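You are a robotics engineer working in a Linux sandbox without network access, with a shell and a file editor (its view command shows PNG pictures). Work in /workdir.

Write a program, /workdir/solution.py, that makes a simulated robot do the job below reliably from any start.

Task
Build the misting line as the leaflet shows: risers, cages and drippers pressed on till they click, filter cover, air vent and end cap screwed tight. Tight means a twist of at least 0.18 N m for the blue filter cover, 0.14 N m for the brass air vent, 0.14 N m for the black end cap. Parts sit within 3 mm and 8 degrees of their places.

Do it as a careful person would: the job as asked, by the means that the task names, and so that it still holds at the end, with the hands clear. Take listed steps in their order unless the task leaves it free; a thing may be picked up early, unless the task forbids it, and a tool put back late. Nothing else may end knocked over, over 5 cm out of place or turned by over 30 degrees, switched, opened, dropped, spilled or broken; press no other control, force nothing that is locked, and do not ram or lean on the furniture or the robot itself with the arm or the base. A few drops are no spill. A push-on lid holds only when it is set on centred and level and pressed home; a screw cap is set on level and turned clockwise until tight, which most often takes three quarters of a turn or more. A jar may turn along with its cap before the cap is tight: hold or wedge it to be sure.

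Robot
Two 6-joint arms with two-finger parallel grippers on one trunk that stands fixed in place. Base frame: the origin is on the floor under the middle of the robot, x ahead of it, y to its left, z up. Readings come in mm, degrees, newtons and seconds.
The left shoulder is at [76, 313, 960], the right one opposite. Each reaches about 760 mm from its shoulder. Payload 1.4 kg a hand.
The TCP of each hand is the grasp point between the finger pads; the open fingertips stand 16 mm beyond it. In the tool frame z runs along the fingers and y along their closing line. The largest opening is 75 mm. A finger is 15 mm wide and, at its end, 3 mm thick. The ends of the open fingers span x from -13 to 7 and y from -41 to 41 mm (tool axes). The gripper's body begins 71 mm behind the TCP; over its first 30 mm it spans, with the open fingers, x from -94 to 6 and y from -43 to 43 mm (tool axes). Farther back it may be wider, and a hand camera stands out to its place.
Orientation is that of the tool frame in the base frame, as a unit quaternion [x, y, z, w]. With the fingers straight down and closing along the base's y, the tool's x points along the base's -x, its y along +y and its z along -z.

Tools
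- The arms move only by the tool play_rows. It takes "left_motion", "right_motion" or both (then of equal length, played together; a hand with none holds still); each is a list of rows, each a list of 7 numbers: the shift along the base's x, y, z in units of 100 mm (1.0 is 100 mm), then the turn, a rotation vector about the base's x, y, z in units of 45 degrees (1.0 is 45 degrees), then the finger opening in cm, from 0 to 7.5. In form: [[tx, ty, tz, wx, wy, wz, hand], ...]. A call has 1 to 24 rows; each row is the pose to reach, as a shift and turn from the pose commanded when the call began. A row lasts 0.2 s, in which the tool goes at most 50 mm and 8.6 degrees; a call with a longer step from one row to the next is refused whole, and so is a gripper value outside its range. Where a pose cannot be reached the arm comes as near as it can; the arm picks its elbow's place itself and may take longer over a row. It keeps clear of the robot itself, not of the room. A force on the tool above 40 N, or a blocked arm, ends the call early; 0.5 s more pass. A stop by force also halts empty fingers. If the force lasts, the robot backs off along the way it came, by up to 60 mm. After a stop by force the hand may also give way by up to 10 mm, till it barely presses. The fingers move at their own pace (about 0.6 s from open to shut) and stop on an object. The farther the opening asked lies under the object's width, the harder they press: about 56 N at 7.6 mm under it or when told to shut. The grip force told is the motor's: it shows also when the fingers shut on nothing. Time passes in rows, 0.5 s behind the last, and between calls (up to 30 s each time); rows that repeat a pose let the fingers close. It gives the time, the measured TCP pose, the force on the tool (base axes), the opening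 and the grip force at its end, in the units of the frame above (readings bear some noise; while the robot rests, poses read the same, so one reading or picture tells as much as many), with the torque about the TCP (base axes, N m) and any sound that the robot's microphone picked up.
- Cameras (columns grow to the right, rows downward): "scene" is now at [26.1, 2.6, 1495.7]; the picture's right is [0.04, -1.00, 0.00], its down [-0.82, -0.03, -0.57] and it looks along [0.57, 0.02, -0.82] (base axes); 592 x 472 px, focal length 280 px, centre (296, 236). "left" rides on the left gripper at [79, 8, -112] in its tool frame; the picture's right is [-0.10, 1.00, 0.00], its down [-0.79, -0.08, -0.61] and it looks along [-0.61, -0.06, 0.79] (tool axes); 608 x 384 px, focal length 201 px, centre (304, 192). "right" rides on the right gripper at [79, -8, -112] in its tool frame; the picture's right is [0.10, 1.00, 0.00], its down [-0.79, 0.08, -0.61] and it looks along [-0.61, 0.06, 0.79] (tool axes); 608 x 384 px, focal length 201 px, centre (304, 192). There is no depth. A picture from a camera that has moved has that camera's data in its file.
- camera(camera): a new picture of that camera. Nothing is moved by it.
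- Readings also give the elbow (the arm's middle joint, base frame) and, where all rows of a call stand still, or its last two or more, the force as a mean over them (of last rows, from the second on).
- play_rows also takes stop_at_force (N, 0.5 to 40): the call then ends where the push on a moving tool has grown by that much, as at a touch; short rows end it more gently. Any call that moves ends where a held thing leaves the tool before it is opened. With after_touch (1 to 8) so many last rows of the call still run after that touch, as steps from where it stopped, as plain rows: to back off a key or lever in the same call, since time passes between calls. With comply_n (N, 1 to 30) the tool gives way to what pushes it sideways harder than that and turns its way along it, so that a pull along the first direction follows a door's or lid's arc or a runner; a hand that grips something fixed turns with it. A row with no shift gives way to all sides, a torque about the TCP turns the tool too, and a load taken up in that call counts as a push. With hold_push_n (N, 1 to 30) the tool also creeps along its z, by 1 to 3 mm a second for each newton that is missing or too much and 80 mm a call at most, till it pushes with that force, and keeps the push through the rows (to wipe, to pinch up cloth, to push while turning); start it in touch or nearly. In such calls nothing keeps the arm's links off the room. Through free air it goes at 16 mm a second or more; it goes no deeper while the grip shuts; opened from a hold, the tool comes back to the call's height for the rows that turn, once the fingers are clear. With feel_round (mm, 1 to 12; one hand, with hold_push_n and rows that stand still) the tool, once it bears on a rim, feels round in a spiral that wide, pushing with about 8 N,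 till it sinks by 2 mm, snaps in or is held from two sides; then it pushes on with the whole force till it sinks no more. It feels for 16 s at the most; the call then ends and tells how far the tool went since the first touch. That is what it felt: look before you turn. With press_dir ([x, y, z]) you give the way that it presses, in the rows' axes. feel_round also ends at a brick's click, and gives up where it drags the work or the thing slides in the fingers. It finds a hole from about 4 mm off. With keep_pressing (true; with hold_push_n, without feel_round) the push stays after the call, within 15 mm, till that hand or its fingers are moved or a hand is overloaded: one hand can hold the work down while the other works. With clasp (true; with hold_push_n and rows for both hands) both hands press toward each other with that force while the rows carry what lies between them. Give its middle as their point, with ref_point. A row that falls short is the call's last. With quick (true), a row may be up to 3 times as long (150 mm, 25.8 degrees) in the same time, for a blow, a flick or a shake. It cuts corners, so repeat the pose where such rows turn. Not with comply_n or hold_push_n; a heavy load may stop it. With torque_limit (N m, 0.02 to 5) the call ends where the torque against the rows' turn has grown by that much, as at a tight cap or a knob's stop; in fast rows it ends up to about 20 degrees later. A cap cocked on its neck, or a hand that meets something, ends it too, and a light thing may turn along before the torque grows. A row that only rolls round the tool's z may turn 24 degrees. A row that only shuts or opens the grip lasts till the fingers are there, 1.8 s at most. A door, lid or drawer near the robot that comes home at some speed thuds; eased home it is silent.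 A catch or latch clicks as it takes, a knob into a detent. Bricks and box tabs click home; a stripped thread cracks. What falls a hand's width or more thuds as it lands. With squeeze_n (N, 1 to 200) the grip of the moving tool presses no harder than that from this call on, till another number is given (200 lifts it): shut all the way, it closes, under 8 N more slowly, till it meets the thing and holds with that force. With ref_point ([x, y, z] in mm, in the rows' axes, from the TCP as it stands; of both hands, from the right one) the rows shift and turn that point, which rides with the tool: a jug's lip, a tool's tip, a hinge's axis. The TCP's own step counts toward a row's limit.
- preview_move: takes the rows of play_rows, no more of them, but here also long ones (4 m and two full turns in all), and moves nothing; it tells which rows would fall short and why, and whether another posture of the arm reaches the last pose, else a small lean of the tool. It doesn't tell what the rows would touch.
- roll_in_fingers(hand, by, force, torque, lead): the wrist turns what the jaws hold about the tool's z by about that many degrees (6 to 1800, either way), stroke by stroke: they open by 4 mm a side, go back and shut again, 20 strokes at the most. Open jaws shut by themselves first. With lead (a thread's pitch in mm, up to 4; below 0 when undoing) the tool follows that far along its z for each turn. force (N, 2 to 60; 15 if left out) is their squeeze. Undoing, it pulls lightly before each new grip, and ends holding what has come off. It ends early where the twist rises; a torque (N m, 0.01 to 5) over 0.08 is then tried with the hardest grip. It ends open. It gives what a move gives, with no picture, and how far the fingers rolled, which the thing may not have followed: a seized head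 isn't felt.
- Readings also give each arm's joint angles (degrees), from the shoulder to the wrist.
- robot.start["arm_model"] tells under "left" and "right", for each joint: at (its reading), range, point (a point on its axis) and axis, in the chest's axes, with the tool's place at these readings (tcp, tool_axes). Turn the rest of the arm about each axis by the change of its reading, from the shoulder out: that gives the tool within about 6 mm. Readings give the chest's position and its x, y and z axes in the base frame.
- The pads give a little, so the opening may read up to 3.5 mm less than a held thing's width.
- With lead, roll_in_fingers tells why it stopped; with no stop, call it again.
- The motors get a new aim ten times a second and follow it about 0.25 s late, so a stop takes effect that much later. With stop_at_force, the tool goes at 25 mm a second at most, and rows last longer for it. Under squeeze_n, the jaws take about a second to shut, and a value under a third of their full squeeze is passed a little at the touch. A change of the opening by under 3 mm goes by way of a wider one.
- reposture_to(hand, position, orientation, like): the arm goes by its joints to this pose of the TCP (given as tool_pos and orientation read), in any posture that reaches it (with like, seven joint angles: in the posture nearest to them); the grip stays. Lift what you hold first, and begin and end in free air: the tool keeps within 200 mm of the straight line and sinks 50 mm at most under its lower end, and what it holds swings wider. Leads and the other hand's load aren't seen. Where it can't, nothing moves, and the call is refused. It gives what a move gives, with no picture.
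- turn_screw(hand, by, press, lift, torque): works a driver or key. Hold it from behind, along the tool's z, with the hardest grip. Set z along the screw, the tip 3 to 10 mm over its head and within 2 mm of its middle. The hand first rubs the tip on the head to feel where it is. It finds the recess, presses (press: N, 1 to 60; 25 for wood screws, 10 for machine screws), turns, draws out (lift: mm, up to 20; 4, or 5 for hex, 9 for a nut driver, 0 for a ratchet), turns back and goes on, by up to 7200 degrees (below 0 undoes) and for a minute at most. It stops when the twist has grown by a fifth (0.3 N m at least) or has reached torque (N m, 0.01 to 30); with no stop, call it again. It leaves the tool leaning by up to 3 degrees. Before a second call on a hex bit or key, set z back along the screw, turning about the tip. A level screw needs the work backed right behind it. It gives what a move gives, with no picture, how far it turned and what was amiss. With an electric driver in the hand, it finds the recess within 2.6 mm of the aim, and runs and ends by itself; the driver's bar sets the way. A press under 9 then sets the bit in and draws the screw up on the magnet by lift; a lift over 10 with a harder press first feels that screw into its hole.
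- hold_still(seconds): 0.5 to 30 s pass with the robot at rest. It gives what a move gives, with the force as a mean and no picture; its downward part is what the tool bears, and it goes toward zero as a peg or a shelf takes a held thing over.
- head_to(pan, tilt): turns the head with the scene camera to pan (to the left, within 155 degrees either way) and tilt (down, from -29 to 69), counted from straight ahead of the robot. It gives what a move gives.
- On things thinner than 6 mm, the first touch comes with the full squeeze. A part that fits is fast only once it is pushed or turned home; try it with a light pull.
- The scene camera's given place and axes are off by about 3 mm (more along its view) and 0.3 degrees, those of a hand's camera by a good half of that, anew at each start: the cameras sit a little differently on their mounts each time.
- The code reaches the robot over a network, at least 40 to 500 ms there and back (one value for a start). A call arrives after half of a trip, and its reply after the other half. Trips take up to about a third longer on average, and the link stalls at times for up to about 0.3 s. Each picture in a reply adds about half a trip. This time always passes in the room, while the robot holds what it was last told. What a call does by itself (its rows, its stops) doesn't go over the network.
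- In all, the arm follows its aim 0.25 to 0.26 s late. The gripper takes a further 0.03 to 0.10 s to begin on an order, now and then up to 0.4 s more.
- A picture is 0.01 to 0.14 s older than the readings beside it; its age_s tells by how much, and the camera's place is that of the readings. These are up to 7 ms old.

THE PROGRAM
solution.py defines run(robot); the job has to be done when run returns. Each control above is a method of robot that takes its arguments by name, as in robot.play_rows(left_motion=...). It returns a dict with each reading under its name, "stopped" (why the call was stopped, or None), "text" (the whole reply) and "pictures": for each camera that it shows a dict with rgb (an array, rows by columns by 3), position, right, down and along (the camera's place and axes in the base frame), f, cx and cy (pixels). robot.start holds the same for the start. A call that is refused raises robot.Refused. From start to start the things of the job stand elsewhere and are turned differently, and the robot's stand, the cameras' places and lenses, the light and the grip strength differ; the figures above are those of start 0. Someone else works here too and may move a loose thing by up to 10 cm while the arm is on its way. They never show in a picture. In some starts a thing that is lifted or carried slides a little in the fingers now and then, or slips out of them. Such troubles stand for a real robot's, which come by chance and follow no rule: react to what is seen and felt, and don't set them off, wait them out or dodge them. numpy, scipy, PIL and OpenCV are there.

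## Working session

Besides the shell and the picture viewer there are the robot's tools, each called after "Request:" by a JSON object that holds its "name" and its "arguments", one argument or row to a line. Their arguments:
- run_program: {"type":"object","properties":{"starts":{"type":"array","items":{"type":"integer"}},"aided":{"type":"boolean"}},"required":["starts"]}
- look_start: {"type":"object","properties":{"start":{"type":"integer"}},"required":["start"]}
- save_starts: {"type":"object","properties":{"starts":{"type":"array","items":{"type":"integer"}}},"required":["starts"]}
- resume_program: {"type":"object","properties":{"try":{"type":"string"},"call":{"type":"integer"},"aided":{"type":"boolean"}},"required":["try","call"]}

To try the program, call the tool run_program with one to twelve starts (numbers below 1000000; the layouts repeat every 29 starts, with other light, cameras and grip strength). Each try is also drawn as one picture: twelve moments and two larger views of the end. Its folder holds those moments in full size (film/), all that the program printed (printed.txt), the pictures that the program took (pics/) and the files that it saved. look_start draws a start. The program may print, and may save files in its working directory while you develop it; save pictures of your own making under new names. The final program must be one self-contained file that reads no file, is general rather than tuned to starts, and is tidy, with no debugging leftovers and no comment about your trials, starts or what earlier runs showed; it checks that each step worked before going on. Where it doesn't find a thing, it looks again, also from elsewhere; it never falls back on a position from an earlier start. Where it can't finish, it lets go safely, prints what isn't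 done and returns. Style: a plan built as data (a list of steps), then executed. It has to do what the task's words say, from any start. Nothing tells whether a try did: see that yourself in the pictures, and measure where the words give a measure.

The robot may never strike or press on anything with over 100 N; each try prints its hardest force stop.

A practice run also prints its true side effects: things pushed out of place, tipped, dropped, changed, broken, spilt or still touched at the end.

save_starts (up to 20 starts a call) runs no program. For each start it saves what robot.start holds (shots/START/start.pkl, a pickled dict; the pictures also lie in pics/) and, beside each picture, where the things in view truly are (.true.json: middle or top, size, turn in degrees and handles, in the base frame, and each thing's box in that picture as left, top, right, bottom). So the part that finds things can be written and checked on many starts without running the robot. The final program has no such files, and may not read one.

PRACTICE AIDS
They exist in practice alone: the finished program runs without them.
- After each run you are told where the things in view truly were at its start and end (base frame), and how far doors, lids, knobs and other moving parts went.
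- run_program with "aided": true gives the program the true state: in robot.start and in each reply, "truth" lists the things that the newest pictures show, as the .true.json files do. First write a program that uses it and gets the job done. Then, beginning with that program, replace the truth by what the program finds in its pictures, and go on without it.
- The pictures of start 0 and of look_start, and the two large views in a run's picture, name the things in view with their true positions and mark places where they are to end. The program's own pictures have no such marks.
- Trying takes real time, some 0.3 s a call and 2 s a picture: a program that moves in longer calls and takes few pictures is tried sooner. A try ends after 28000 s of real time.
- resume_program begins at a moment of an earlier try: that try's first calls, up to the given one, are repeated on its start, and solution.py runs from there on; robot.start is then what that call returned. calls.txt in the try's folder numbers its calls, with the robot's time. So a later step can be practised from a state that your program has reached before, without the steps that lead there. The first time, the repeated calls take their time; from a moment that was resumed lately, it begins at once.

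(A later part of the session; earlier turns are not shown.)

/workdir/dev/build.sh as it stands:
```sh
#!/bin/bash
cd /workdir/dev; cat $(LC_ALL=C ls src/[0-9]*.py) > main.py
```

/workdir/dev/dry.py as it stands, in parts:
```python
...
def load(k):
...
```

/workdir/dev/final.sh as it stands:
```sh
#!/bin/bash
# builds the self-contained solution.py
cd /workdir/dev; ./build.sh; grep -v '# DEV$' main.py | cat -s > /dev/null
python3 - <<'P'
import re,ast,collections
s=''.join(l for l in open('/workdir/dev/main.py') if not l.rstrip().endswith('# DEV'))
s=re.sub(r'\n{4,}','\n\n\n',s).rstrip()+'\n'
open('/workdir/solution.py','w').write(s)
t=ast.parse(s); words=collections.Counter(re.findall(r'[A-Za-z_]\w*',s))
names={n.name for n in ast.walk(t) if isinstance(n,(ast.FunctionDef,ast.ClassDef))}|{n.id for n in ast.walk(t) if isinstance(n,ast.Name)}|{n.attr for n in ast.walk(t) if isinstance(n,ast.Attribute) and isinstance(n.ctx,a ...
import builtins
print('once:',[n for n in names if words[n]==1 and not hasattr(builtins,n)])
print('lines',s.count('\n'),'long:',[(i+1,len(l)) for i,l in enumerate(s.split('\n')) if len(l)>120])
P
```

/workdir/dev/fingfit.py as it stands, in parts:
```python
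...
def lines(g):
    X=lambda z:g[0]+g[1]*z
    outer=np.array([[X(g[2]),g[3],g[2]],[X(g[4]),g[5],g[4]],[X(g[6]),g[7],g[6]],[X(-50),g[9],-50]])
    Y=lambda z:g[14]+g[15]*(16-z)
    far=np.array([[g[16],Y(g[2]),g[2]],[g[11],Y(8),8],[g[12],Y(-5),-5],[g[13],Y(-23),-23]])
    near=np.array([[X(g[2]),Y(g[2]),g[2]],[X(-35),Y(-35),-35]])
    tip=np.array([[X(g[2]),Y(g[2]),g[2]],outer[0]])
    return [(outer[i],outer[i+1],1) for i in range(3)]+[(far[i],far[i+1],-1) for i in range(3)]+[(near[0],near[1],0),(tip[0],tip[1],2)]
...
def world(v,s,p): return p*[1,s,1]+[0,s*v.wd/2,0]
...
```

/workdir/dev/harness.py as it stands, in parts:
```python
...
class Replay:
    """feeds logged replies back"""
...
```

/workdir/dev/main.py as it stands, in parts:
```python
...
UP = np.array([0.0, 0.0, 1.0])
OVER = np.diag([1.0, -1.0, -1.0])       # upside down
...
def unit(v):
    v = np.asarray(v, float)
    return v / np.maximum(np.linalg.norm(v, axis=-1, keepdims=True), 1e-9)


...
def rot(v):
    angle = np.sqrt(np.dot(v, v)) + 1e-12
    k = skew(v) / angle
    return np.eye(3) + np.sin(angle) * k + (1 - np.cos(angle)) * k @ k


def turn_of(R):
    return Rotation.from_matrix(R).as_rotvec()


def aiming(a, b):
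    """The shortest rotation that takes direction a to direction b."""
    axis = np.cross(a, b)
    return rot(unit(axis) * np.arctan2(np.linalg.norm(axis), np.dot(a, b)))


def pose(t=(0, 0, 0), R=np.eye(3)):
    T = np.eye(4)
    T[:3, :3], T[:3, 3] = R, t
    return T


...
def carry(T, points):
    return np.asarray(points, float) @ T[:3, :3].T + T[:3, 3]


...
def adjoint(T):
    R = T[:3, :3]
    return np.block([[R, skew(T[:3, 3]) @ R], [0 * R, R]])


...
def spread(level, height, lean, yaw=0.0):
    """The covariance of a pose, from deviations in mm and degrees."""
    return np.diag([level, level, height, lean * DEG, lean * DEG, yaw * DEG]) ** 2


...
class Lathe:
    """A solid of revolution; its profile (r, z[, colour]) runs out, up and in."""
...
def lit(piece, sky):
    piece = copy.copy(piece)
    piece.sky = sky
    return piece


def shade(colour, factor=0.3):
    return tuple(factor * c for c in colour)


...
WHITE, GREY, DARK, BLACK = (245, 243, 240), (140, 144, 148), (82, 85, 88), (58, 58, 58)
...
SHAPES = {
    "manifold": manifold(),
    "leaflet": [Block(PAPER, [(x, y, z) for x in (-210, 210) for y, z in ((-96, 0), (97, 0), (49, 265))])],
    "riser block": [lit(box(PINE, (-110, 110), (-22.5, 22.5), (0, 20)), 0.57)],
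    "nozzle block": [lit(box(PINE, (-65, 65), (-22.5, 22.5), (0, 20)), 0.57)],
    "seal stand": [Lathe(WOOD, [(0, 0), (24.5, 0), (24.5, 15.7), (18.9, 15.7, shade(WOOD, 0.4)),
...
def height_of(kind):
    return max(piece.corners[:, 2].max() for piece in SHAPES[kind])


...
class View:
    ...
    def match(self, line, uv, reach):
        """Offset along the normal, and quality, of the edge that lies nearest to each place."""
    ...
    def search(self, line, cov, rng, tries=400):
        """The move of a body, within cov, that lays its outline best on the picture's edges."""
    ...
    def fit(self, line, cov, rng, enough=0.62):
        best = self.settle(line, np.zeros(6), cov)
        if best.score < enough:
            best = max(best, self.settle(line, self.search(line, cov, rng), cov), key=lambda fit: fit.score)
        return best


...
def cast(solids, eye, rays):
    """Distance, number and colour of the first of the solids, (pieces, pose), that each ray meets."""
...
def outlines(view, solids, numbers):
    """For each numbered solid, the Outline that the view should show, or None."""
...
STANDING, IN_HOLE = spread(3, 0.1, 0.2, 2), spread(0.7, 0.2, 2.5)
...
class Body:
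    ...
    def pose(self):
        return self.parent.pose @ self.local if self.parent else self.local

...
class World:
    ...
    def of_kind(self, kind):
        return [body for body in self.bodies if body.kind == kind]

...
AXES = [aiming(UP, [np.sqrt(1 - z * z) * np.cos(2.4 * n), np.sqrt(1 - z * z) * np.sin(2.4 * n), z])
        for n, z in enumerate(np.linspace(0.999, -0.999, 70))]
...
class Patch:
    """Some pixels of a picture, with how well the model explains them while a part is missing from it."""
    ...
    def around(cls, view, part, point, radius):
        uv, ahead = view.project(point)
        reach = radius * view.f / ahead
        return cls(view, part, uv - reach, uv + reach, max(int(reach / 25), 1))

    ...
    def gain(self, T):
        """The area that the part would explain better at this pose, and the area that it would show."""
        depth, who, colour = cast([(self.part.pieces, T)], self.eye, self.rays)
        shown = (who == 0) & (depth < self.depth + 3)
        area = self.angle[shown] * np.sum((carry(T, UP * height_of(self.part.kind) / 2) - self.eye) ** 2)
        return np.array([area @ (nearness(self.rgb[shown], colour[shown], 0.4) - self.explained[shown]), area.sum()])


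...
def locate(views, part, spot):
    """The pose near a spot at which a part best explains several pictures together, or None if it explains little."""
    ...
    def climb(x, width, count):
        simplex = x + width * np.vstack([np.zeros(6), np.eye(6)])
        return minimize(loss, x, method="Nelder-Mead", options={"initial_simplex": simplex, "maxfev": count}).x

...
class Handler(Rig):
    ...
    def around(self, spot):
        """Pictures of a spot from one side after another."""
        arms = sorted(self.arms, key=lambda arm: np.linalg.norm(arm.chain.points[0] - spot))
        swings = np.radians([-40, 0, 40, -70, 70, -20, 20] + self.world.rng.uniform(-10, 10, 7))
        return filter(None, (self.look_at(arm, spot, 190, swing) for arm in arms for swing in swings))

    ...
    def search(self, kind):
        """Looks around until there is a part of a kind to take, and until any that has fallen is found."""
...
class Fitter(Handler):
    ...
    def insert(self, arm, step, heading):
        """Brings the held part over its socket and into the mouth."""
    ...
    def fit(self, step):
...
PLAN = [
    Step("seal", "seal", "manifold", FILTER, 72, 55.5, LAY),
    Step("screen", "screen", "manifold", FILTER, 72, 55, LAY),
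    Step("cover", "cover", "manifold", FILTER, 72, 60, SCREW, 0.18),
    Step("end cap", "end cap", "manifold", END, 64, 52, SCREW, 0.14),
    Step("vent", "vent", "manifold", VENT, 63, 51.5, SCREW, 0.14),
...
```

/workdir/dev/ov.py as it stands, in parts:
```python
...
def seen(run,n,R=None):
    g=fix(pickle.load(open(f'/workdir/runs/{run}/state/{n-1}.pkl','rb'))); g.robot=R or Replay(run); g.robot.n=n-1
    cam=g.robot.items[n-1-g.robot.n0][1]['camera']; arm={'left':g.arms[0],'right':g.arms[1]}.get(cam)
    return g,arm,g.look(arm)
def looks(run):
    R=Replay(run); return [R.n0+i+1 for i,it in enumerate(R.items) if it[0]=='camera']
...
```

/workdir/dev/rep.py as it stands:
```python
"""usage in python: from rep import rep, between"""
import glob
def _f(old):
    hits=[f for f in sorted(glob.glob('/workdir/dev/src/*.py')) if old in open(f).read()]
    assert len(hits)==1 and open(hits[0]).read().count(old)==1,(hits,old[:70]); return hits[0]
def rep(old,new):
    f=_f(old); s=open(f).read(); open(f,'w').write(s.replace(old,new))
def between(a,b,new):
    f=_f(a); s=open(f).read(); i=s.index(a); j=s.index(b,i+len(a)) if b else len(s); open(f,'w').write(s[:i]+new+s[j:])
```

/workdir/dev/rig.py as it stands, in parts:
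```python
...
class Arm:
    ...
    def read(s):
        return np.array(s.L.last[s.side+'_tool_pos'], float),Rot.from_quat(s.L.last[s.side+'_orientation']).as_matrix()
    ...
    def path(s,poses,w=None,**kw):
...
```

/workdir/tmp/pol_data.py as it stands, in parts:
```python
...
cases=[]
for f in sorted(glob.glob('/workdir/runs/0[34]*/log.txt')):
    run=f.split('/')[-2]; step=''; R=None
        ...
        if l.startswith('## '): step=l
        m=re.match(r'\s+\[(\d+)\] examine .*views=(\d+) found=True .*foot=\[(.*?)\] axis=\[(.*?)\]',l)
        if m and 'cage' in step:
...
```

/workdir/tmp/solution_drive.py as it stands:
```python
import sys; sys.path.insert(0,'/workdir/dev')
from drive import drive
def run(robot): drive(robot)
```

View /workdir/tmp/a.png

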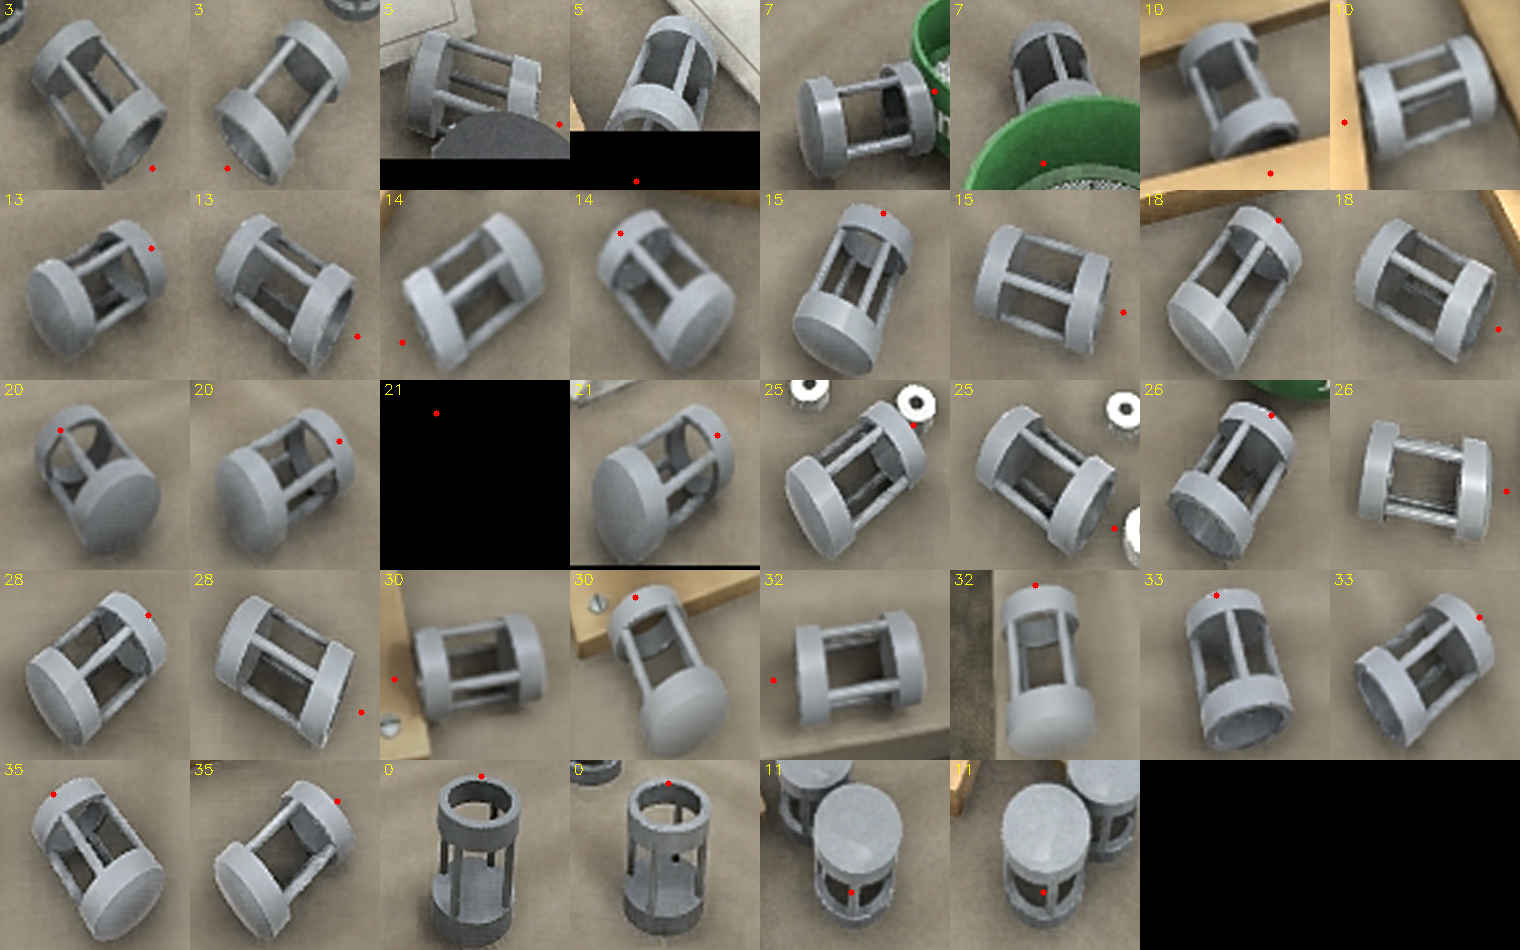

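```bash
cd /workdir/dev && cat > ../tmp/pol_test.py <<'E'
import sys; sys.path.insert(0,'/workdir/dev')
from ov import *
H=42.7
def corr(views,pieces,T,patches):
    tot=0;n=0
    for p in patches:
        depth,who,colour=cast([(pieces,T)],p.eye,p.rays)
        shown=(who==0)&(depth<p.depth+3)
        if shown.sum()<20: continue
        a=np.log(p.rgb[shown].mean(1)+5); b=np.log(colour[shown].mean(1)+5)
        tot+=np.corrcoef(a,b)[0,1]*shown.sum(); n+=shown.sum()
    return tot/max(n,1)
def cage(inner,under,top):
    return [Lathe(shade(GREY, 0.9), [(11.5, 0), (14.5, 0), (14.5, 8.7), (11.5, 8.7), (11.5, 0, shade(GREY, inner))]),
             Lathe(GREY, [(0, 32.8), (14.65, 32.8, shade(GREY, under)), (14.65, 41), (12.4, 42.7, shade(GREY, top)), (0, 42.7, shade(GREY, top))])]
for i in [3,5,7,10,13,14,15,18,20,21,25,26,28,30,32,33,35,0,1,17,24,27,4,11,12,16,36]:
    c,g,views=pickle.load(open(f'/workdir/tmp/pol_{i:02d}.pkl','rb'))
    w=g.world; cages=w.of_kind('cage'); part=next((b for b in cages if not b.known),cages[0])
    T=pose(c['foot'],aiming(UP,c['axis'])); F=T@pose(UP*H,OVER)
    if i in (26,33): T,F=F,T
    P=carry(T,UP*21); patches=[Patch.around(v,part,P,45) for v in views]
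    out=[]
    out.append([sum(p.gain(X)[0] for p in patches) for X in (T,F)])
    row=f'{i:2d} az={c["axis"][2]:5.2f} gain {(out[0][0]-out[0][1])/out[0][0]:6.2f}'
    for sky in (0.28,0.6):
        pcs=[lit(p,sky) for p in part.pieces]
        row+=f' | corr{sky} {corr(views,pcs,T,patches)-corr(views,pcs,F,patches):6.2f}'
    # outlines
    sc=[]
    for X in (T,F):
        s=[]
        for v in views:
            solids=v.solids+[([lit(p,0.6) for p in part.pieces],X)]
            line=outlines(v,solids,[len(solids)-1])[0]
            if line:
                at=adjoint(pose(UP*21)); s.append(v.fit(line,at@spread(1,1,3)@at.T,w.rng,0.9).score)
        sc.append(np.mean(s))
    row+=f' | outline {sc[0]:.2f} {sc[1]:.2f} {sc[0]-sc[1]:6.2f}'
    print(row,flush=True)
E
python3 ../tmp/pol_test.py
```

```text
 3 az=-0.01 gain   0.04 | corr0.28   0.28 | corr0.6   0.16 | outline 0.70 0.56   0.15
 5 az= 0.00 gain   0.01 | corr0.28   0.13 | corr0.6   0.08 | outline 0.59 0.43   0.16
 7 az=-0.03 gain   0.13 | corr0.28   0.23 | corr0.6   0.08 | outline 0.33 0.33   0.00
10 az=-0.03 gain   0.02 | corr0.28   0.33 | corr0.6   0.17 | outline 0.59 0.50   0.08
13 az= 0.01 gain   0.06 | corr0.28   0.02 | corr0.6   0.06 | outline 0.52 0.47   0.06
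14 az= 0.12 gain   0.13 | corr0.28  -0.14 | corr0.6  -0.09 | outline 0.44 0.38   0.06
15 az= 0.03 gain   0.10 | corr0.28  -0.02 | corr0.6   0.05 | outline 0.53 0.54  -0.01
18 az= 0.03 gain   0.07 | corr0.28   0.01 | corr0.6   0.04 | outline 0.51 0.49   0.01
20 az= 0.05 gain   0.31 | corr0.28  -0.09 | corr0.6   0.05 | outline 0.64 0.50   0.14
21 az= 0.03 gain   0.44 | corr0.28  -0.07 | corr0.6   0.17 | outline 0.69 0.55   0.14
25 az= 0.03 gain   0.07 | corr0.28   0.03 | corr0.6   0.02 | outline 0.51 0.47   0.04
26 az= 0.04 gain  -0.05 | corr0.28   0.27 | corr0.6   0.19 | outline 0.62 0.51   0.11
28 az= 0.03 gain   0.11 | corr0.28   0.04 | corr0.6   0.07 | outline 0.55 0.54   0.01
30 az= 0.01 gain   0.17 | corr0.28   0.04 | corr0.6   0.05 | outline 0.59 0.49   0.11
32 az= 0.01 gain   0.18 | corr0.28  -0.02 | corr0.6   0.00 | outline 0.47 0.43   0.04
33 az= 0.05 gain  -0.04 | corr0.28   0.22 | corr0.6   0.08 | outline 0.56 0.43   0.13
35 az= 0.03 gain   0.23 | corr0.28  -0.08 | corr0.6  -0.00 | outline 0.49 0.52  -0.03
 0 az=-1.00 gain   0.40 | corr0.28   0.46 | corr0.6   0.58 | outline 0.81 0.57   0.24
 1 az=-1.00 gain   0.21 | corr0.28   0.53 | corr0.6   0.60 | outline 0.70 0.64   0.06
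17 az=-1.00 gain   0.13 | corr0.28   0.60 | corr0.6   0.65 | outline 0.75 0.66   0.09
24 az=-1.00 gain   0.43 | corr0.28   0.71 | corr0.6   0.73 | outline 0.76 0.52   0.24
27 az=-1.00 gain   0.09 | corr0.28   0.51 | corr0.6   0.57 | outline 0.71 0.62   0.09
 4 az= 1.00 gain   0.59 | corr0.28   0.88 | corr0.6   0.99 | outline 0.57 0.31   0.26
11 az= 1.00 gain   0.53 | corr0.28   0.72 | corr0.6   0.71 | outline 0.75 0.35   0.39
12 az= 1.00 gain   0.59 | corr0.28   0.92 | corr0.6   1.00 | outline 0.69 0.38   0.32
16 az= 1.00 gain   0.41 | corr0.28   0.83 | corr0.6   0.92 | outline 0.71 0.42   0.29
36 az= 1.00 gain   0.47 | corr0.28   0.77 | corr0.6   0.74 | outline 0.68 0.34   0.34
```

```bash
cd /workdir/dev && cat > ../tmp/pol_test2.py <<'E'
import sys; sys.path.insert(0,'/workdir/dev')
from ov import *
H=42.7
def cage(inner,under,top):
    return [Lathe(shade(GREY, 0.9), [(11.5, 0), (14.5, 0), (14.5, 8.7), (11.5, 8.7), (11.5, 0, shade(GREY, inner))]),
             Lathe(GREY, [(0, 32.8), (14.65, 32.8, shade(GREY, under)), (14.65, 41), (12.4, 42.7, shade(GREY, top)), (0, 42.7, shade(GREY, top))])]
V=[(0.45,0.55,1.15,0.28),(0.45,0.55,1.15,0.6),(0.55,0.55,1.15,0.28),(0.6,0.55,1.15,0.28),(0.7,0.55,1.15,0.28),(0.55,0.55,1.15,0.6),(0.7,0.55,1.15,0.6),(0.6,0.7,1.15,0.28),(0.6,0.7,1.15,0.6)]
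print(V); M=[]
for i in [3,5,7,10,13,14,15,18,20,21,25,26,28,30,32,33,35,0,1,17,24,27,4,11]:
    c,g,views=pickle.load(open(f'/workdir/tmp/pol_{i:02d}.pkl','rb'))
    w=g.world; cages=w.of_kind('cage'); part=next((b for b in cages if not b.known),cages[0])
    T=pose(c['foot'],aiming(UP,c['axis'])); F=T@pose(UP*H,OVER)
    if i in (26,33): T,F=F,T
    P=carry(T,UP*21); patches=[Patch.around(v,part,P,45) for v in views]
    row=[]
    for a,b,t,sky in V:
        part.pieces=[lit(p,sky) for p in cage(a,b,t)]
        gT,gF=[sum(p.gain(X)[0] for p in patches) for X in (T,F)]
        row.append((gT-gF)/gT)
    M.append(row); print(f'{i:2d}',' '.join(f'{x:6.2f}' for x in row),flush=True)
print('min',np.min(M,0))
E
python3 ../tmp/pol_test2.py
```

```text
[(0.45, 0.55, 1.15, 0.28), (0.45, 0.55, 1.15, 0.6), (0.55, 0.55, 1.15, 0.28), (0.6, 0.55, 1.15, 0.28), (0.7, 0.55, 1.15, 0.28), (0.55, 0.55, 1.15, 0.6), (0.7, 0.55, 1.15, 0.6), (0.6, 0.7, 1.15, 0.28), (0.6, 0.7, 1.15, 0.6)]
 3   0.04   0.08   0.04   0.05   0.06   0.09   0.09   0.10   0.14
 5   0.01   0.00  -0.02  -0.02  -0.02   0.00   0.03   0.09   0.11
 7   0.13   0.11   0.11   0.11   0.11   0.11   0.12   0.13   0.13
10   0.02   0.04   0.00   0.00  -0.00   0.04   0.05   0.06   0.09
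13   0.06   0.05   0.04   0.04   0.03   0.04   0.03   0.04   0.04
14   0.13   0.07   0.12   0.11   0.09   0.05   0.04   0.08   0.02
15   0.10   0.08   0.08   0.07   0.06   0.07   0.06   0.06   0.05
18   0.07   0.06   0.07   0.06   0.06   0.05   0.04   0.06   0.05
20   0.31   0.26   0.29   0.28   0.27   0.25   0.25   0.22   0.18
21   0.44   0.38   0.41   0.41   0.40   0.38   0.38   0.35   0.32
25   0.07   0.06   0.06   0.06   0.05   0.05   0.04   0.06   0.05
26  -0.05   0.01  -0.03  -0.02  -0.00   0.03   0.03   0.01   0.05
28   0.11   0.08   0.09   0.08   0.06   0.06   0.04   0.07   0.05
30   0.17   0.16   0.17   0.17   0.16   0.15   0.14   0.13   0.11
32   0.18   0.16   0.19   0.19   0.19   0.16   0.15   0.14   0.11
33  -0.04   0.02  -0.01   0.01   0.02   0.04   0.03   0.04   0.06
35   0.23   0.19   0.21   0.20   0.18   0.16   0.13   0.14   0.09
 0   0.40   0.59   0.38   0.37   0.34   0.58   0.54   0.43   0.56
 1   0.21   0.56   0.24   0.25   0.26   0.57   0.58   0.34   0.57
17   0.13   0.50   0.17   0.18   0.20   0.51   0.53   0.28   0.52
24   0.43   0.63   0.44   0.44   0.43   0.63   0.62   0.48   0.61
27   0.09   0.49   0.12   0.14   0.16   0.51   0.52   0.26   0.52
 4   0.59   0.51   0.57   0.56   0.53   0.50   0.45   0.60   0.54
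11   0.53   0.35   0.53   0.53   0.52   0.35   0.34   0.47   0.31
min [-0.05  0.   -0.03 -0.02 -0.02  0.    0.03  0.01  0.02]
```

```bash
cd /workdir/dev && rm ../tmp/pol_[0-9]*.pkl; cat > ../tmp/pol_all.py <<'E'
import sys,re,glob; sys.path.insert(0,'/workdir/dev')
from ov import *
done=[]
for f in sorted(glob.glob('/workdir/runs/0[34]*/log.txt')):
    run=f.split('/')[-2]; step=''; R=None; lines=open(f).read().split('\n')
    for j,l in enumerate(lines):
        if l.startswith('## '): step=l
        m=re.match(r'\s+\[(\d+)\] examine .*views=(\d+) found=True .*foot=\[(.*?)\] axis=\[(.*?)\]',l)
        if m and 'cage' not in step and 'verify' in lines[j+1]:
            kind=next(s.kind for s in PLAN if step.startswith('## '+s.name+' state'))
            n,k=int(m[1]),int(m[2]); foot,axis=np.array(m[3].split(),float),np.array(m[4].split(),float)
            if any(c[0]==run and np.linalg.norm(c[1]-foot)<3 for c in done): continue
            done.append((run,foot))
            try:
                R=R or Replay(run); L=[x for x in looks(run) if x<=n][-k:]
                got=[seen(run,x,R) for x in L]
            except Exception as e: print(run,n,'skip',repr(e)); continue
            g=got[-1][0]; part=g.world.of_kind(kind)[0]; H=height_of(kind)
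            T=pose(foot,aiming(UP,unit(axis))); F=T@pose(UP*H,OVER)
            patches=[Patch.around(v,part,carry(T,UP*H/2),H/2+35) for _,_,v in got]
            row=f'{kind:13s} {run} {n:5d} az={axis[2]:5.2f}'
            for sky in (0.28,0.6):
                part.pieces=[lit(p,sky) for p in SHAPES[kind]]
                (gT,sT),(gF,_)=[sum(p.gain(X) for p in patches) for X in (T,F)]
                row+=f' | {gT/sT:5.2f} {(gT-gF)/gT:5.2f}'
            print(row, re.search(r'scores=\[.*?\]',lines[j+1])[0],flush=True)
E
timeout 560 python3 ../tmp/pol_all.py 2>&1 | sort | cut -c1-130
```

```text
blue riser    037_start14  1255 az= 0.09 |  0.70  0.29 |  0.75  0.27 scores=[0.67 0.53 0.6]
blue riser    037_start16  1049 az= 1.00 |  0.64  0.49 |  0.60  0.51 scores=[0.86 0.89 0.84]
blue riser    037_start17   955 az= 0.08 |  0.71  0.29 |  0.68  0.28 scores=[0.54 0.4 0.36]
blue riser    037_start18   813 az= 1.00 |  0.65  0.59 |  0.59  0.63 scores=[0.89 0.83 0.85]
blue riser    040_start1   110 az= 1.00 |  0.64  0.52 |  0.62  0.55 scores=[0.6 0.57 0.55]
blue riser    040_start10   106 az= 0.00 |  0.68  0.34 |  0.71  0.34 scores=[0.61 0.75 0.8]
blue riser    040_start10   143 az= 0.08 |  0.69  0.42 |  0.72  0.39 scores=[0.74 0.76 0.82]
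blue riser    040_start13   110 az= 1.00 |  0.65  0.50 |  0.62  0.52 scores=[0.59 0.61 0.59]
blue riser    040_start21   102 az= 1.00 |  0.67  0.66 |  0.63  0.69 scores=[0.59 0.61 0.58]
blue riser    040_start24   103 az= 0.97 |  0.69  0.52 |  0.69  0.55 scores=[0.63 0.64 0.65]
blue riser    040_start3   105 az= 0.93 |  0.67  0.50 |  0.68  0.50 scores=[0.66 0.71 0.72]
blue riser    040_start6   103 az= 1.00 |  0.66  0.49 |  0.62  0.49 scores=[0.58 0.65 0.61]
blue riser    040_start8   111 az= 1.00 |  0.67  0.51 |  0.62  0.55 scores=[0.65 0.69 0.63]
cover         037_start14   209 az=-0.07 |  0.82  0.13 |  0.70  0.13 scores=[0.87 0.89 0.75]
cover         037_start16   139 az=-0.06 |  0.88  0.07 |  0.73  0.06 scores=[0.67 0.76 0.72]
cover         037_start16   176 az=-0.05 |  0.87  0.08 |  0.79  0.08 scores=[0.56 0.69 0.57]
cover         037_start20   196 az= 1.00 |  0.85  0.48 |  0.72  0.45 scores=[0.89 0.92 0.89]
cover         041_start0   231 az=-0.06 |  0.79  0.14 |  0.70  0.15 scores=[0.6 0.62 0.64]
cover         041_start0   272 az=-0.04 |  0.82  0.10 |  0.69  0.11 scores=[0.75 0.77 0.8]
cover         041_start11   271 az=-0.05 |  0.78  0.17 |  0.69  0.18 scores=[0.71 0.6 0.53]
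cover         041_start11   308 az=-0.05 |  0.79  0.09 |  0.66  0.10 scores=[0.67 0.76 0.57]
cover         041_start12   200 az= 1.00 |  0.82  0.51 |  0.69  0.48 scores=[0.57 0.59 0.58]
cover         041_start15   183 az=-0.06 |  0.81  0.15 |  0.70  0.16 scores=[0.66 0.64 0.61]
cover         041_start2   181 az=-0.06 |  0.85  0.11 |  0.74  0.12 scores=[0.71 0.67 0.72]
cover         041_start22   213 az= 1.00 |  0.83  0.40 |  0.73  0.37 scores=[0.58 0.58 0.54]
cover         041_start5   146 az=-0.06 |  0.83  0.11 |  0.73  0.10 scores=[0.69 0.68 0.59]
cover         041_start7   138 az=-0.06 |  0.84  0.09 |  0.75  0.08 scores=[0.77 0.76 0.68]
dripper       037_start14   856 az= 1.00 |  0.51  0.23 |  0.54  0.31 scores=[0.76 0.78 0.79]
dripper       037_start17   803 az= 1.00 |  0.49  0.19 |  0.55  0.27 scores=[0.88 0.8 0.82]
dripper       037_start18   638 az=-0.07 |  0.61  0.33 |  0.70  0.34 scores=[0.6 0.62 0.59]
dripper       037_start18   689 az=-0.00 |  0.64  0.42 |  0.69  0.44 scores=[0.75 0.86 0.74]
dripper       037_start19   739 az=-0.02 |  0.60  0.43 |  0.67  0.45 scores=[0.57 0.67 0.63]
dripper       037_start20   799 az= 1.00 |  0.51  0.25 |  0.54  0.30 scores=[0.91 0.83 0.79]
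dripper       041_start0   661 az= 1.00 |  0.58  0.17 |  0.63  0.21 scores=[0.85 0.86 0.8]
dripper       041_start11   724 az=-0.72 |  0.59  0.15 |  0.55  0.17 scores=[0.43 0.46 0.65]
dripper       041_start12   556 az= 0.30 |  0.58  0.34 |  0.55  0.31 scores=[0.34 0.3 0.3]
dripper       041_start15   695 az= 0.03 |  0.61  0.39 |  0.72  0.45 scores=[0.69 0.69 0.59]
dripper       041_start22   879 az=-0.71 |  0.61  0.25 |  0.64  0.27 scores=[0.62 0.63 0.73]
dripper       041_start5   649 az= 0.15 |  0.62  0.42 |  0.63  0.37 scores=[0.39 0.48 0.44]
dripper       041_start7   559 az= 0.04 |  0.57  0.43 |  0.64  0.48 scores=[0.7 0.62 0.6]
end cap       037_start14   458 az= 1.00 |  0.69  0.50 |  0.73  0.42 scores=[0.79 0.72 0.77]
end cap       037_start16   356 az= 1.00 |  0.69  0.48 |  0.75  0.40 scores=[0.75 0.76 0.75]
end cap       037_start17   428 az= 1.00 |  0.58  0.55 |  0.69  0.49 scores=[0.77 0.67 0.77]
end cap       037_start18   286 az= 1.00 |  0.71  0.48 |  0.71  0.37 scores=[0.77 0.77 0.81]
end cap       037_start19   286 az= 1.00 |  0.45  0.67 |  0.62  0.57 scores=[0.69 0.68 0.74]
end cap       037_start20   398 az= 1.00 |  0.71  0.48 |  0.72  0.38 scores=[0.78 0.77 0.76]
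green riser   041_start0   720 az= 1.00 |  0.46  0.58 |  0.45  0.63 scores=[0.6 0.6 0.57]
green riser   041_start11   782 az= 1.00 |  0.53  0.40 |  0.50  0.44 scores=[0.41 0.49 0.61]
green riser   041_start12   675 az= 1.00 |  0.54  0.61 |  0.50  0.66 scores=[0.63 0.53 0.49]
green riser   041_start15   759 az=-0.00 |  0.40  0.56 |  0.49  0.50 scores=[0.55 0.58 0.55]
green riser   041_start2   363 az=-0.32 |  0.45  0.58 |  0.54  0.52 scores=[0.39 0.43 0.42]
green riser   041_start2   404 az= 0.07 |  0.44  0.62 |  0.53  0.56 scores=[0.46 0.45 0.54]
green riser   041_start22   943 az= 1.00 |  0.49  0.52 |  0.47  0.57 scores=[0.59 0.56 0.56]
green riser   041_start5   727 az=-0.33 |  0.40  0.48 |  0.49  0.42 scores=[0.66 0.56 0.5]
green riser   041_start5   764 az= 0.08 |  0.46  0.67 |  0.55  0.60 scores=[0.62 0.62 0.66]
green riser   041_start7   623 az= 1.00 |  0.50  0.73 |  0.48  0.77 scores=[0.56 0.59 0.59]
nozzle        037_start16  1112 az= 0.83 |  0.71  0.20 |  0.78  0.18 scores=[0.59 0.65 0.65]
nozzle        037_start18   947 az= 0.02 |  0.40  0.59 |  0.50  0.51 scores=[0.47 0.42 0.22]
nozzle        037_start18   997 az=-0.00 |  0.70  0.31 |  0.74  0.36 scores=[0.74 0.67 0.51]
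nozzle        037_start20   984 az= 0.05 |  0.66  0.28 |  0.73  0.30 scores=[0.48 0.54 0.66]
nozzle        037_start20  1085 az= 0.05 |  0.62  0.31 |  0.71  0.34 scores=[0.55 0.42 0.46]
nozzle        041_start0   781 az= 1.00 |  0.41  0.26 |  0.40  0.29 scores=[0.76 0.51 0.78]
nozzle        041_start11   862 az= 1.00 |  0.52  0.15 |  0.55  0.20 scores=[0.76 0.71 0.73]
nozzle        041_start12   735 az= 0.15 |  0.68  0.28 |  0.76  0.30 scores=[0.69 0.63 0.53]
nozzle        041_start15   845 az= 1.00 |  0.59  0.21 |  0.63  0.29 scores=[0.76 0.77 0.79]
nozzle        041_start2   476 az= 0.07 |  0.59  0.33 |  0.64  0.31 scores=[0.45 0.53 0.64]
nozzle        041_start22  1006 az=-0.17 |  0.32  0.64 |  0.43  0.58 scores=[0.61 0.52 0.58]
nozzle        041_start5   835 az= 1.00 |  0.59  0.11 |  0.63  0.14 scores=[0.79 0.73 0.81]
nozzle        041_start7   685 az= 0.15 |  0.55  0.32 |  0.54  0.32 scores=[0.62 0.73 0.66]
screen        037_start14   136 az= 1.00 |  0.39 -0.01 |  0.33 -0.02 scores=[0.86 0.89 0.8]
screen        037_start16    73 az= 1.00 |  0.43  0.01 |  0.40  0.02 scores=[0.81 0.79 0.71]
screen        037_start17   177 az=-1.00 |  0.31  0.02 |  0.30  0.02 scores=[0.84 0.16 0.04]
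screen        037_start18   109 az= 0.18 |  0.45 -0.00 |  0.57 -0.00 scores=[0.6 0.37 0.49]
screen        037_start19   109 az= 0.01 |  0.39 -0.01 |  0.55 -0.00 scores=[0.54 0.6 0.57]
screen        037_start20   110 az=-0.00 |  0.43  0.01 |  0.55  0.01 scores=[0.63 0.54 0.57]
screen        041_start0   159 az=-1.00 |  0.43  0.01 |  0.36  0.01 scores=[0.81 0.79 0.73]
screen        041_start11   124 az=-0.00 |  0.39 -0.00 |  0.53  0.00 scores=[0.63 0.45 0.58]
screen        041_start11   161 az=-0.00 |  0.36  0.02 |  0.51  0.02 scores=[0.54 0.53 0.56]
screen        041_start12   140 az= 1.00 |  0.44  0.01 |  0.44  0.01 scores=[0.81 0.79 0.74]
screen        041_start15   123 az= 1.00 |  0.36  0.00 |  0.36  0.00 scores=[0.69 0.73 0.74]
screen        041_start2   109 az= 1.00 |  0.46 -0.02 |  0.40 -0.02 scores=[0.74 0.74 0.72]
screen        041_start22   142 az= 1.00 |  0.48  0.03 |  0.46  0.03 scores=[0.82 0.78 0.79]
screen        041_start5    96 az= 0.01 |  0.43  0.01 |  0.53  0.01 scores=[0.63 0.64 0.52]
screen        041_start7    78 az= 0.00 |  0.41 -0.01 |  0.53 -0.00 scores=[0.77 0.56 0.67]
seal          037_start14    44 az= 1.00 |  0.59  0.01 |  0.58  0.01 scores=[0.82 0.78 0.78]
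seal          037_start16    41 az= 0.98 |  0.62  0.01 |  0.56  0.01 scores=[0.48 0.52 0.47]
seal          037_start17    41 az= 1.00 |  0.59  0.01 |  0.56  0.02 scores=[0.85 0.79 0.86]
seal          037_start18    46 az= 1.00 |  0.57  0.01 |  0.58  0.01 scores=[0.83 0.84 0.81]
seal          037_start19    45 az= 1.00 |  0.59  0.01 |  0.57  0.02 scores=[0.75 0.8 0.84]
seal          037_start20    42 az= 1.00 |  0.63  0.01 |  0.62  0.01 scores=[0.85 0.75 0.71]
seal          041_start0    44 az= 1.00 |  0.52  0.01 |  0.52  0.01 scores=[0.89 0.88 0.84]
seal          041_start11    40 az= 0.87 |  0.56  0.01 |  0.53  0.01 scores=[0.72 0.72 0.78]
seal          041_start12    42 az= 1.00 |  0.59  0.01 |  0.57  0.01 scores=[0.71 0.8 0.73]
seal          041_start15    45 az= 1.00 |  0.64  0.01 |  0.65  0.01 scores=[0.82 0.88 0.82]
seal          041_start2    45 az= 0.95 |  0.61  0.01 |  0.63  0.03 scores=[0.66 0.7 0.65]
seal          041_start22    43 az= 0.98 |  0.51  0.01 |  0.51  0.01 scores=[0.7 0.7 0.6]
seal          041_start5    41 az= 1.00 |  0.65  0.01 |  0.61  0.01 scores=[0.86 0.84 0.79]
seal          041_start7    46 az= 1.00 |  0.62  0.01 |  0.58  0.01 scores=[0.84 0.77 0.67]
seal          042_start5    42 az= 1.00 |  0.65  0.01 |  0.61  0.01 scores=[0.75 0.82 0.73]
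spinner       037_start14  1411 az=-1.00 |  0.66  0.00 |  0.50  0.00 scores=[0.89 0.9 0.89]
spinner       037_start16  1263 az=-1.00 |  0.69 -0.00 |  0.63  0.00 scores=[0.89 0.9 0.9]
spinner       037_start18  1138 az= 1.00 |  0.65  0.00 |  0.56  0.00 scores=[0.84 0.89 0.82]
spinner       037_start19  1221 az= 1.00 |  0.64  0.00 |  0.57  0.00 scores=[0.87 0.88 0.88]
spinner       037_start20  1240 az=-1.00 |  0.70  0.00 |  0.67  0.00 scores=[0.89 0.9 0.9]
spinner       039_start2032   828 az= 1.00 |  0.70  0.00 |  0.67  0.00 scores=[0.87 0.87 0.89]
spinner       039_start2053   786 az= 1.00 |  0.61  0.00 |  0.47  0.00 scores=[0.84 0.88 0.88]
spinner       045_start3024   921 az= 1.00 |  0.61 -0.00 |  0.45 -0.00 scores=[0.84 0.89 0.86]
spinner       047_start4006   921 az=-1.00 |  0.62  0.00 |  0.54  0.00 scores=[0.85 0.85 0.86]
vent          037_start14   606 az= 0.22 |  0.31  0.16 |  0.31  0.18 scores=[0.18 0.15 0]
vent          037_start14   618 az= 0.07 |  0.32  0.12 |  0.33  0.13 scores=[0.25 0.17 0.18]
vent          037_start14   639 az= 0.13 |  0.31  0.13 |  0.32  0.17 scores=[0.22 0.21 0]
vent          037_start14   667 az= 0.03 |  0.33  0.13 |  0.33  0.20 scores=[0.17 0.21 0]
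vent          037_start16   505 az= 1.00 |  0.43  0.71 |  0.48  0.67 scores=[0.73 0.7 0.74]
vent          037_start19   440 az= 1.00 |  0.44  0.67 |  0.49  0.64 scores=[0.75 0.78 0.73]
vent          037_start19   466 az= 0.82 |  0.36  0.37 |  0.36  0.37 scores=[0.06 0.1 0]
vent          037_start19   479 az= 1.00 |  0.38  0.53 |  0.34  0.52 scores=[0.03 0.03 0]
vent          037_start19   501 az= 0.94 |  0.42  0.21 |  0.41  0.19 scores=[0.11 0.2 0]
vent          037_start19   513 az= 0.99 |  0.42  0.11 |  0.40  0.09 scores=[0.17 0.19 0]
vent          037_start19   528 az= 1.00 |  0.37  0.48 |  0.34  0.45 scores=[0.44 0.26 0.33]
vent          037_start19   543 az= 1.00 |  0.33  0.46 |  0.31  0.45 scores=[0.12 0.2 0]
vent          037_start19   611 az= 0.86 |  0.37  0.40 |  0.36  0.38 scores=[0.04 0.08 0]
vent          037_start19   624 az= 0.99 |  0.40  0.43 |  0.34  0.43 scores=[0.03 0.02 0]
vent          037_start19   652 az= 0.99 |  0.55  0.13 |  0.53  0.12 scores=[0.18 0.18 0]
vent          037_start19   667 az= 0.99 |  0.35  0.30 |  0.32  0.26 scores=[0.37 0.38 0.31]
vent          037_start19   682 az= 1.00 |  0.36  0.47 |  0.33  0.47 scores=[0.13 0.13 0]
vent          037_start20   549 az= 1.00 |  0.46  0.67 |  0.49  0.65 scores=[0.86 0.78 0.79]
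vent          041_start0   431 az=-0.08 |  0.33  0.55 |  0.37  0.56 scores=[0.48 0.51 0.7]
vent          041_start11   472 az=-0.08 |  0.31  0.51 |  0.37  0.48 scores=[0.53 0.59 0.73]
vent          041_start12   347 az=-0.04 |  0.45  0.40 |  0.47  0.40 scores=[0.65 0.52 0.53]
vent          041_start15   366 az=-0.08 |  0.40  0.47 |  0.48  0.45 scores=[0.55 0.64 0.63]
vent          041_start15   404 az=-0.07 |  0.41  0.43 |  0.46  0.42 scores=[0.64 0.74 0.59]
vent          041_start2   237 az= 0.39 |  0.37  0.39 |  0.45  0.38 scores=[0.54 0.37 0.24]
vent          041_start22   421 az=-0.45 |  0.40  0.44 |  0.37  0.46 scores=[0.58 0.44 0.52]
vent          041_start22   460 az=-0.04 |  0.40  0.47 |  0.43  0.47 scores=[0.72 0.58 0.49]
vent          041_start22   496 az=-0.04 |  0.35  0.51 |  0.37  0.51 scores=[0.69 0.68 0.51]
vent          041_start22   528 az=-0.07 |  0.40  0.44 |  0.43  0.46 scores=[0.73 0.5 0.52]
vent          041_start5   374 az=-0.06 |  0.41  0.54 |  0.43  0.49 scores=[0.68 0.7 0.64]
vent          041_start5   410 az=-0.09 |  0.38  0.55 |  0.37  0.53 scores=[0.79 0.74 0.55]
vent          041_start7   333 az=-0.07 |  0.38  0.50 |  0.43  0.50 scores=[0.57 0.7 0.69]
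vent          041_start7   371 az=-0.04 |  0.37  0.51 |  0.41  0.49 scores=[0.63 0.49 0.64]
vent          045_start3018   378 az= 1.00 |  0.44  0.71 |  0.46  0.69 scores=[0.82 0.83 0.8]
vent          045_start3018   405 az= 1.00 |  0.44  0.73 |  0.46  0.70 scores=[0.84 0.84 0.83]
yellow riser  037_start14   990 az= 0.18 |  0.43  0.38 |  0.40  0.40 scores=[0.19 0.19 0]
yellow riser  037_start14  1002 az= 0.35 |  0.45  0.43 |  0.44  0.46 scores=[0.22 0.25 0]
yellow riser  037_start14  1146 az= 0.12 |  0.42  0.39 |  0.36  0.42 scores=[0.16 0.17 0]
yellow riser  037_start20   897 az= 0.96 |  0.67  0.49 |  0.65  0.50 scores=[0.65 0.68 0.66]
```

```bash
cd /workdir/dev && cat > /tmp/e.py <<'E'
import sys; sys.path.insert(0,'/workdir/dev')
from rep import rep
rep("""(11.5, 8.7), (11.5, 0, shade(GREY, 0.45))]),""","""(11.5, 8.7), (11.5, 0, shade(GREY, 0.65))]),""")
rep("""        depth, who, colour = cast([(self.part.pieces, T)], self.eye, self.rays)
""","""        sky = np.interp(abs(T[2, 2]), [0, 1], [LYING_SKY, Lathe.sky])
        depth, who, colour = cast([([lit(piece, sky) for piece in self.part.pieces], T)], self.eye, self.rays)
""")
rep("""        \"\"\"Its pieces and its pose. The hand shades a held part; one that lies stands out from its own shadow.\"\"\"
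        sky = -0.2 if self.held else 0.6 if self.tumbled else None
""","""        \"\"\"Its pieces, as they are lit, and its pose.\"\"\"
        sky = HELD_SKY if self.held else LYING_SKY if self.tumbled else None
""")
rep("""STANDING, IN_HOLE = spread(3, 0.1, 0.2, 2), spread(0.7, 0.2, 2.5)
""","""STANDING, IN_HOLE = spread(3, 0.1, 0.2, 2), spread(0.7, 0.2, 2.5)
HELD_SKY, LYING_SKY = -0.2, 0.6     # the hand shades a held part; one that lies stands out from its own shadow
""")
E
python3 /tmp/e.py && ./build.sh && cat > ../tmp/pol_loc.py <<'E'
import sys,re,glob,time; sys.path.insert(0,'/workdir/dev')
from ov import *
C=[('035_start9',428,1),('037_start17',1159,1),('037_start20',1305,1),('040_start13',344,1),('040_start13',386,1),('040_start21',168,1),('040_start21',361,1),('040_start24',253,1),('040_start3',371,1),('040_start6',307,-1),('040_start6',760,1),('040_start8',258,1),('040_start8',407,1),('047_start4004',926,-1),('047_start4004',1144,1),('047_start4004',1103,1),('047_start4022',1135,1),('040_start21',321,1)]
for run,n,sign in C[int(sys.argv[1])::2]:
    l=next(l for l in open(f'/workdir/runs/{run}/log.txt') if f'[{n}] examine' in l and 'found=True' in l)
    m=re.match(r'\s+\[(\d+)\] examine spot=\[(.*?)\] views=(\d+) found=True .*foot=\[(.*?)\] axis=\[(.*?)\]',l)
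    spot,k,axis=np.array(m[2].split(),float),int(m[3]),np.array(m[5].split(),float)*sign
    R=Replay(run); got=[seen(run,x,R) for x in [x for x in looks(run) if x<=n][-k:]]
    cages=got[-1][0].world.of_kind('cage'); part=next((b for b in cages if not b.known),cages[0])
    t=time.time(); T=locate([v for _,_,v in got],part,spot)
    print(run,n,None if T is None else round(float(T[:3,2]@axis),2),np.round(part.dbg[1:],2),f'{time.time()-t:.0f}s',flush=True)
E
(python3 ../tmp/pol_loc.py 0 > /tmp/o0 2>&1 & python3 ../tmp/pol_loc.py 1 > /tmp/o1 2>&1; wait); cat /tmp/o0 /tmp/o1
```

```text
035_start9 428 1.0 [0.67 1.79 1.21] 7s
037_start20 1305 1.0 [0.64 1.64 1.23] 6s
040_start13 386 1.0 [0.8  1.44 1.05] 7s
040_start21 361 0.99 [0.73 1.46 1.32] 7s
040_start3 371 1.0 [0.77 1.46 1.21] 7s
040_start6 760 -1.0 [0.75 1.47 1.2 ] 7s
040_start8 407 1.0 [0.77 1.51 1.24] 7s
047_start4004 1144 1.0 [0.78 1.78 1.28] 6s
047_start4022 1135 1.0 [0.84 1.86 1.53] 6s
037_start17 1159 1.0 [0.62 1.33 1.16] 6s
040_start13 344 1.0 [0.75 1.55 1.05] 6s
040_start21 168 1.0 [0.76 1.51 1.17] 7s
040_start24 253 1.0 [0.73 2.01 1.17] 6s
040_start6 307 0.99 [0.75 1.56 1.35] 6s
040_start8 258 1.0 [0.7  1.48 1.21] 6s
047_start4004 926 1.0 [0.76 1.91 1.25] 6s
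047_start4004 1103 1.0 [0.66 1.75 0.91] 7s
040_start21 321 1.0 [0.65 1.75 0.95] 7s
```

```bash
cd /workdir/dev && cat > /tmp/e.py <<'E'
import sys; sys.path.insert(0,'/workdir/dev')
from rep import rep
rep("""    starts = [np.r_[middle, size * turn_of(R)] for R in AXES]
""","""    def reverse(x):
        return np.r_[x[:3], size * turn_of(rot(x[3:] / size) @ OVER)]

    starts = [np.r_[middle, size * turn_of(R)] for R in AXES]
""")
rep("""    starts = [best] + sorted((np.r_[best[:3], size * turn_of(R)] for R in AXES), key=loss)[:9]
    starts.append(np.r_[best[:3], size * turn_of(rot(best[3:] / size) @ OVER)])
""","""    starts = [best, reverse(best)] + sorted((np.r_[best[:3], size * turn_of(R)] for R in AXES), key=loss)[:9]
""")
rep("""    best = min((climb(climb(x, 1.5, 100), 0.8, 100) for x in starts[:3]), key=loss)
""","""    best = min((climb(climb(x, 1.5, 100), 0.8, 100) for x in starts[:3]), key=loss)
    best = min((climb(x, 0.8, 100) for x in (best, reverse(best))), key=loss)
""")
E
python3 /tmp/e.py && ./build.sh && (python3 ../tmp/pol_loc.py 0 > /tmp/o0 2>&1 & python3 ../tmp/pol_loc.py 1 > /tmp/o1 2>&1; wait); cat /tmp/o0 /tmp/o1
```

```text
035_start9 428 1.0 [0.67 1.79 1.21] 8s
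037_start20 1305 1.0 [0.64 1.64 1.23] 7s
040_start13 386 1.0 [0.8  1.44 1.05] 7s
040_start21 361 0.99 [0.73 1.46 1.32] 7s
040_start3 371 1.0 [0.77 1.46 1.21] 7s
040_start6 760 -1.0 [0.75 1.47 1.2 ] 7s
040_start8 407 1.0 [0.77 1.51 1.24] 8s
047_start4004 1144 1.0 [0.78 1.78 1.28] 7s
047_start4022 1135 1.0 [0.84 1.86 1.53] 6s
037_start17 1159 1.0 [0.62 1.34 1.16] 6s
040_start13 344 1.0 [0.75 1.55 1.05] 6s
040_start21 168 1.0 [0.76 1.51 1.17] 8s
040_start24 253 1.0 [0.73 2.   1.17] 7s
040_start6 307 0.99 [0.75 1.56 1.35] 7s
040_start8 258 1.0 [0.7  1.48 1.21] 7s
047_start4004 926 1.0 [0.76 1.91 1.25] 7s
047_start4004 1103 1.0 [0.66 1.75 0.91] 7s
040_start21 321 1.0 [0.65 1.75 0.95] 7s
```

```bash
cd /workdir/dev && cat > /tmp/e.py <<'E'
import sys; sys.path.insert(0,'/workdir/dev')
from rep import rep
rep("""    def reverse(x):
        return np.r_[x[:3], size * turn_of(rot(x[3:] / size) @ OVER)]

""","")
rep("""    starts = [best, reverse(best)] + sorted((np.r_[best[:3], size * turn_of(R)] for R in AXES), key=loss)[:9]
""","""    starts = [best] + sorted((np.r_[best[:3], size * turn_of(R)] for R in AXES), key=loss)[:9]
    starts.append(np.r_[best[:3], size * turn_of(rot(best[3:] / size) @ OVER)])
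""")
rep("""    best = min((climb(x, 0.8, 100) for x in (best, reverse(best))), key=loss)
""","")
E
python3 /tmp/e.py && ./build.sh && ./final.sh && cd .. && cp solution.py tmp/final_v5.py && diff tmp/final_v4.py tmp/final_v5.py; cp tmp/solution_drive.py solution.py
```

```text
once: []
lines 2007 long: []
283c283
<     "cage": [Lathe(shade(GREY, 0.9), [(11.5, 0), (14.5, 0), (14.5, 8.7), (11.5, 8.7), (11.5, 0, shade(GREY, 0.45))]),
---
>     "cage": [Lathe(shade(GREY, 0.9), [(11.5, 0), (14.5, 0), (14.5, 8.7), (11.5, 8.7), (11.5, 0, shade(GREY, 0.65))]),
548a549
> HELD_SKY, LYING_SKY = -0.2, 0.6     # the hand shades a held part; one that lies stands out from its own shadow
610,611c611,612
<         """Its pieces and its pose. The hand shades a held part; one that lies stands out from its own shadow."""
<         sky = -0.2 if self.held else 0.6 if self.tumbled else None
---
>         """Its pieces, as they are lit, and its pose."""
>         sky = HELD_SKY if self.held else LYING_SKY if self.tumbled else None
895c896,897
<         depth, who, colour = cast([(self.part.pieces, T)], self.eye, self.rays)
---
>         sky = np.interp(abs(T[2, 2]), [0, 1], [LYING_SKY, Lathe.sky])
>         depth, who, colour = cast([([lit(piece, sky) for piece in self.part.pieces], T)], self.eye, self.rays)
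```

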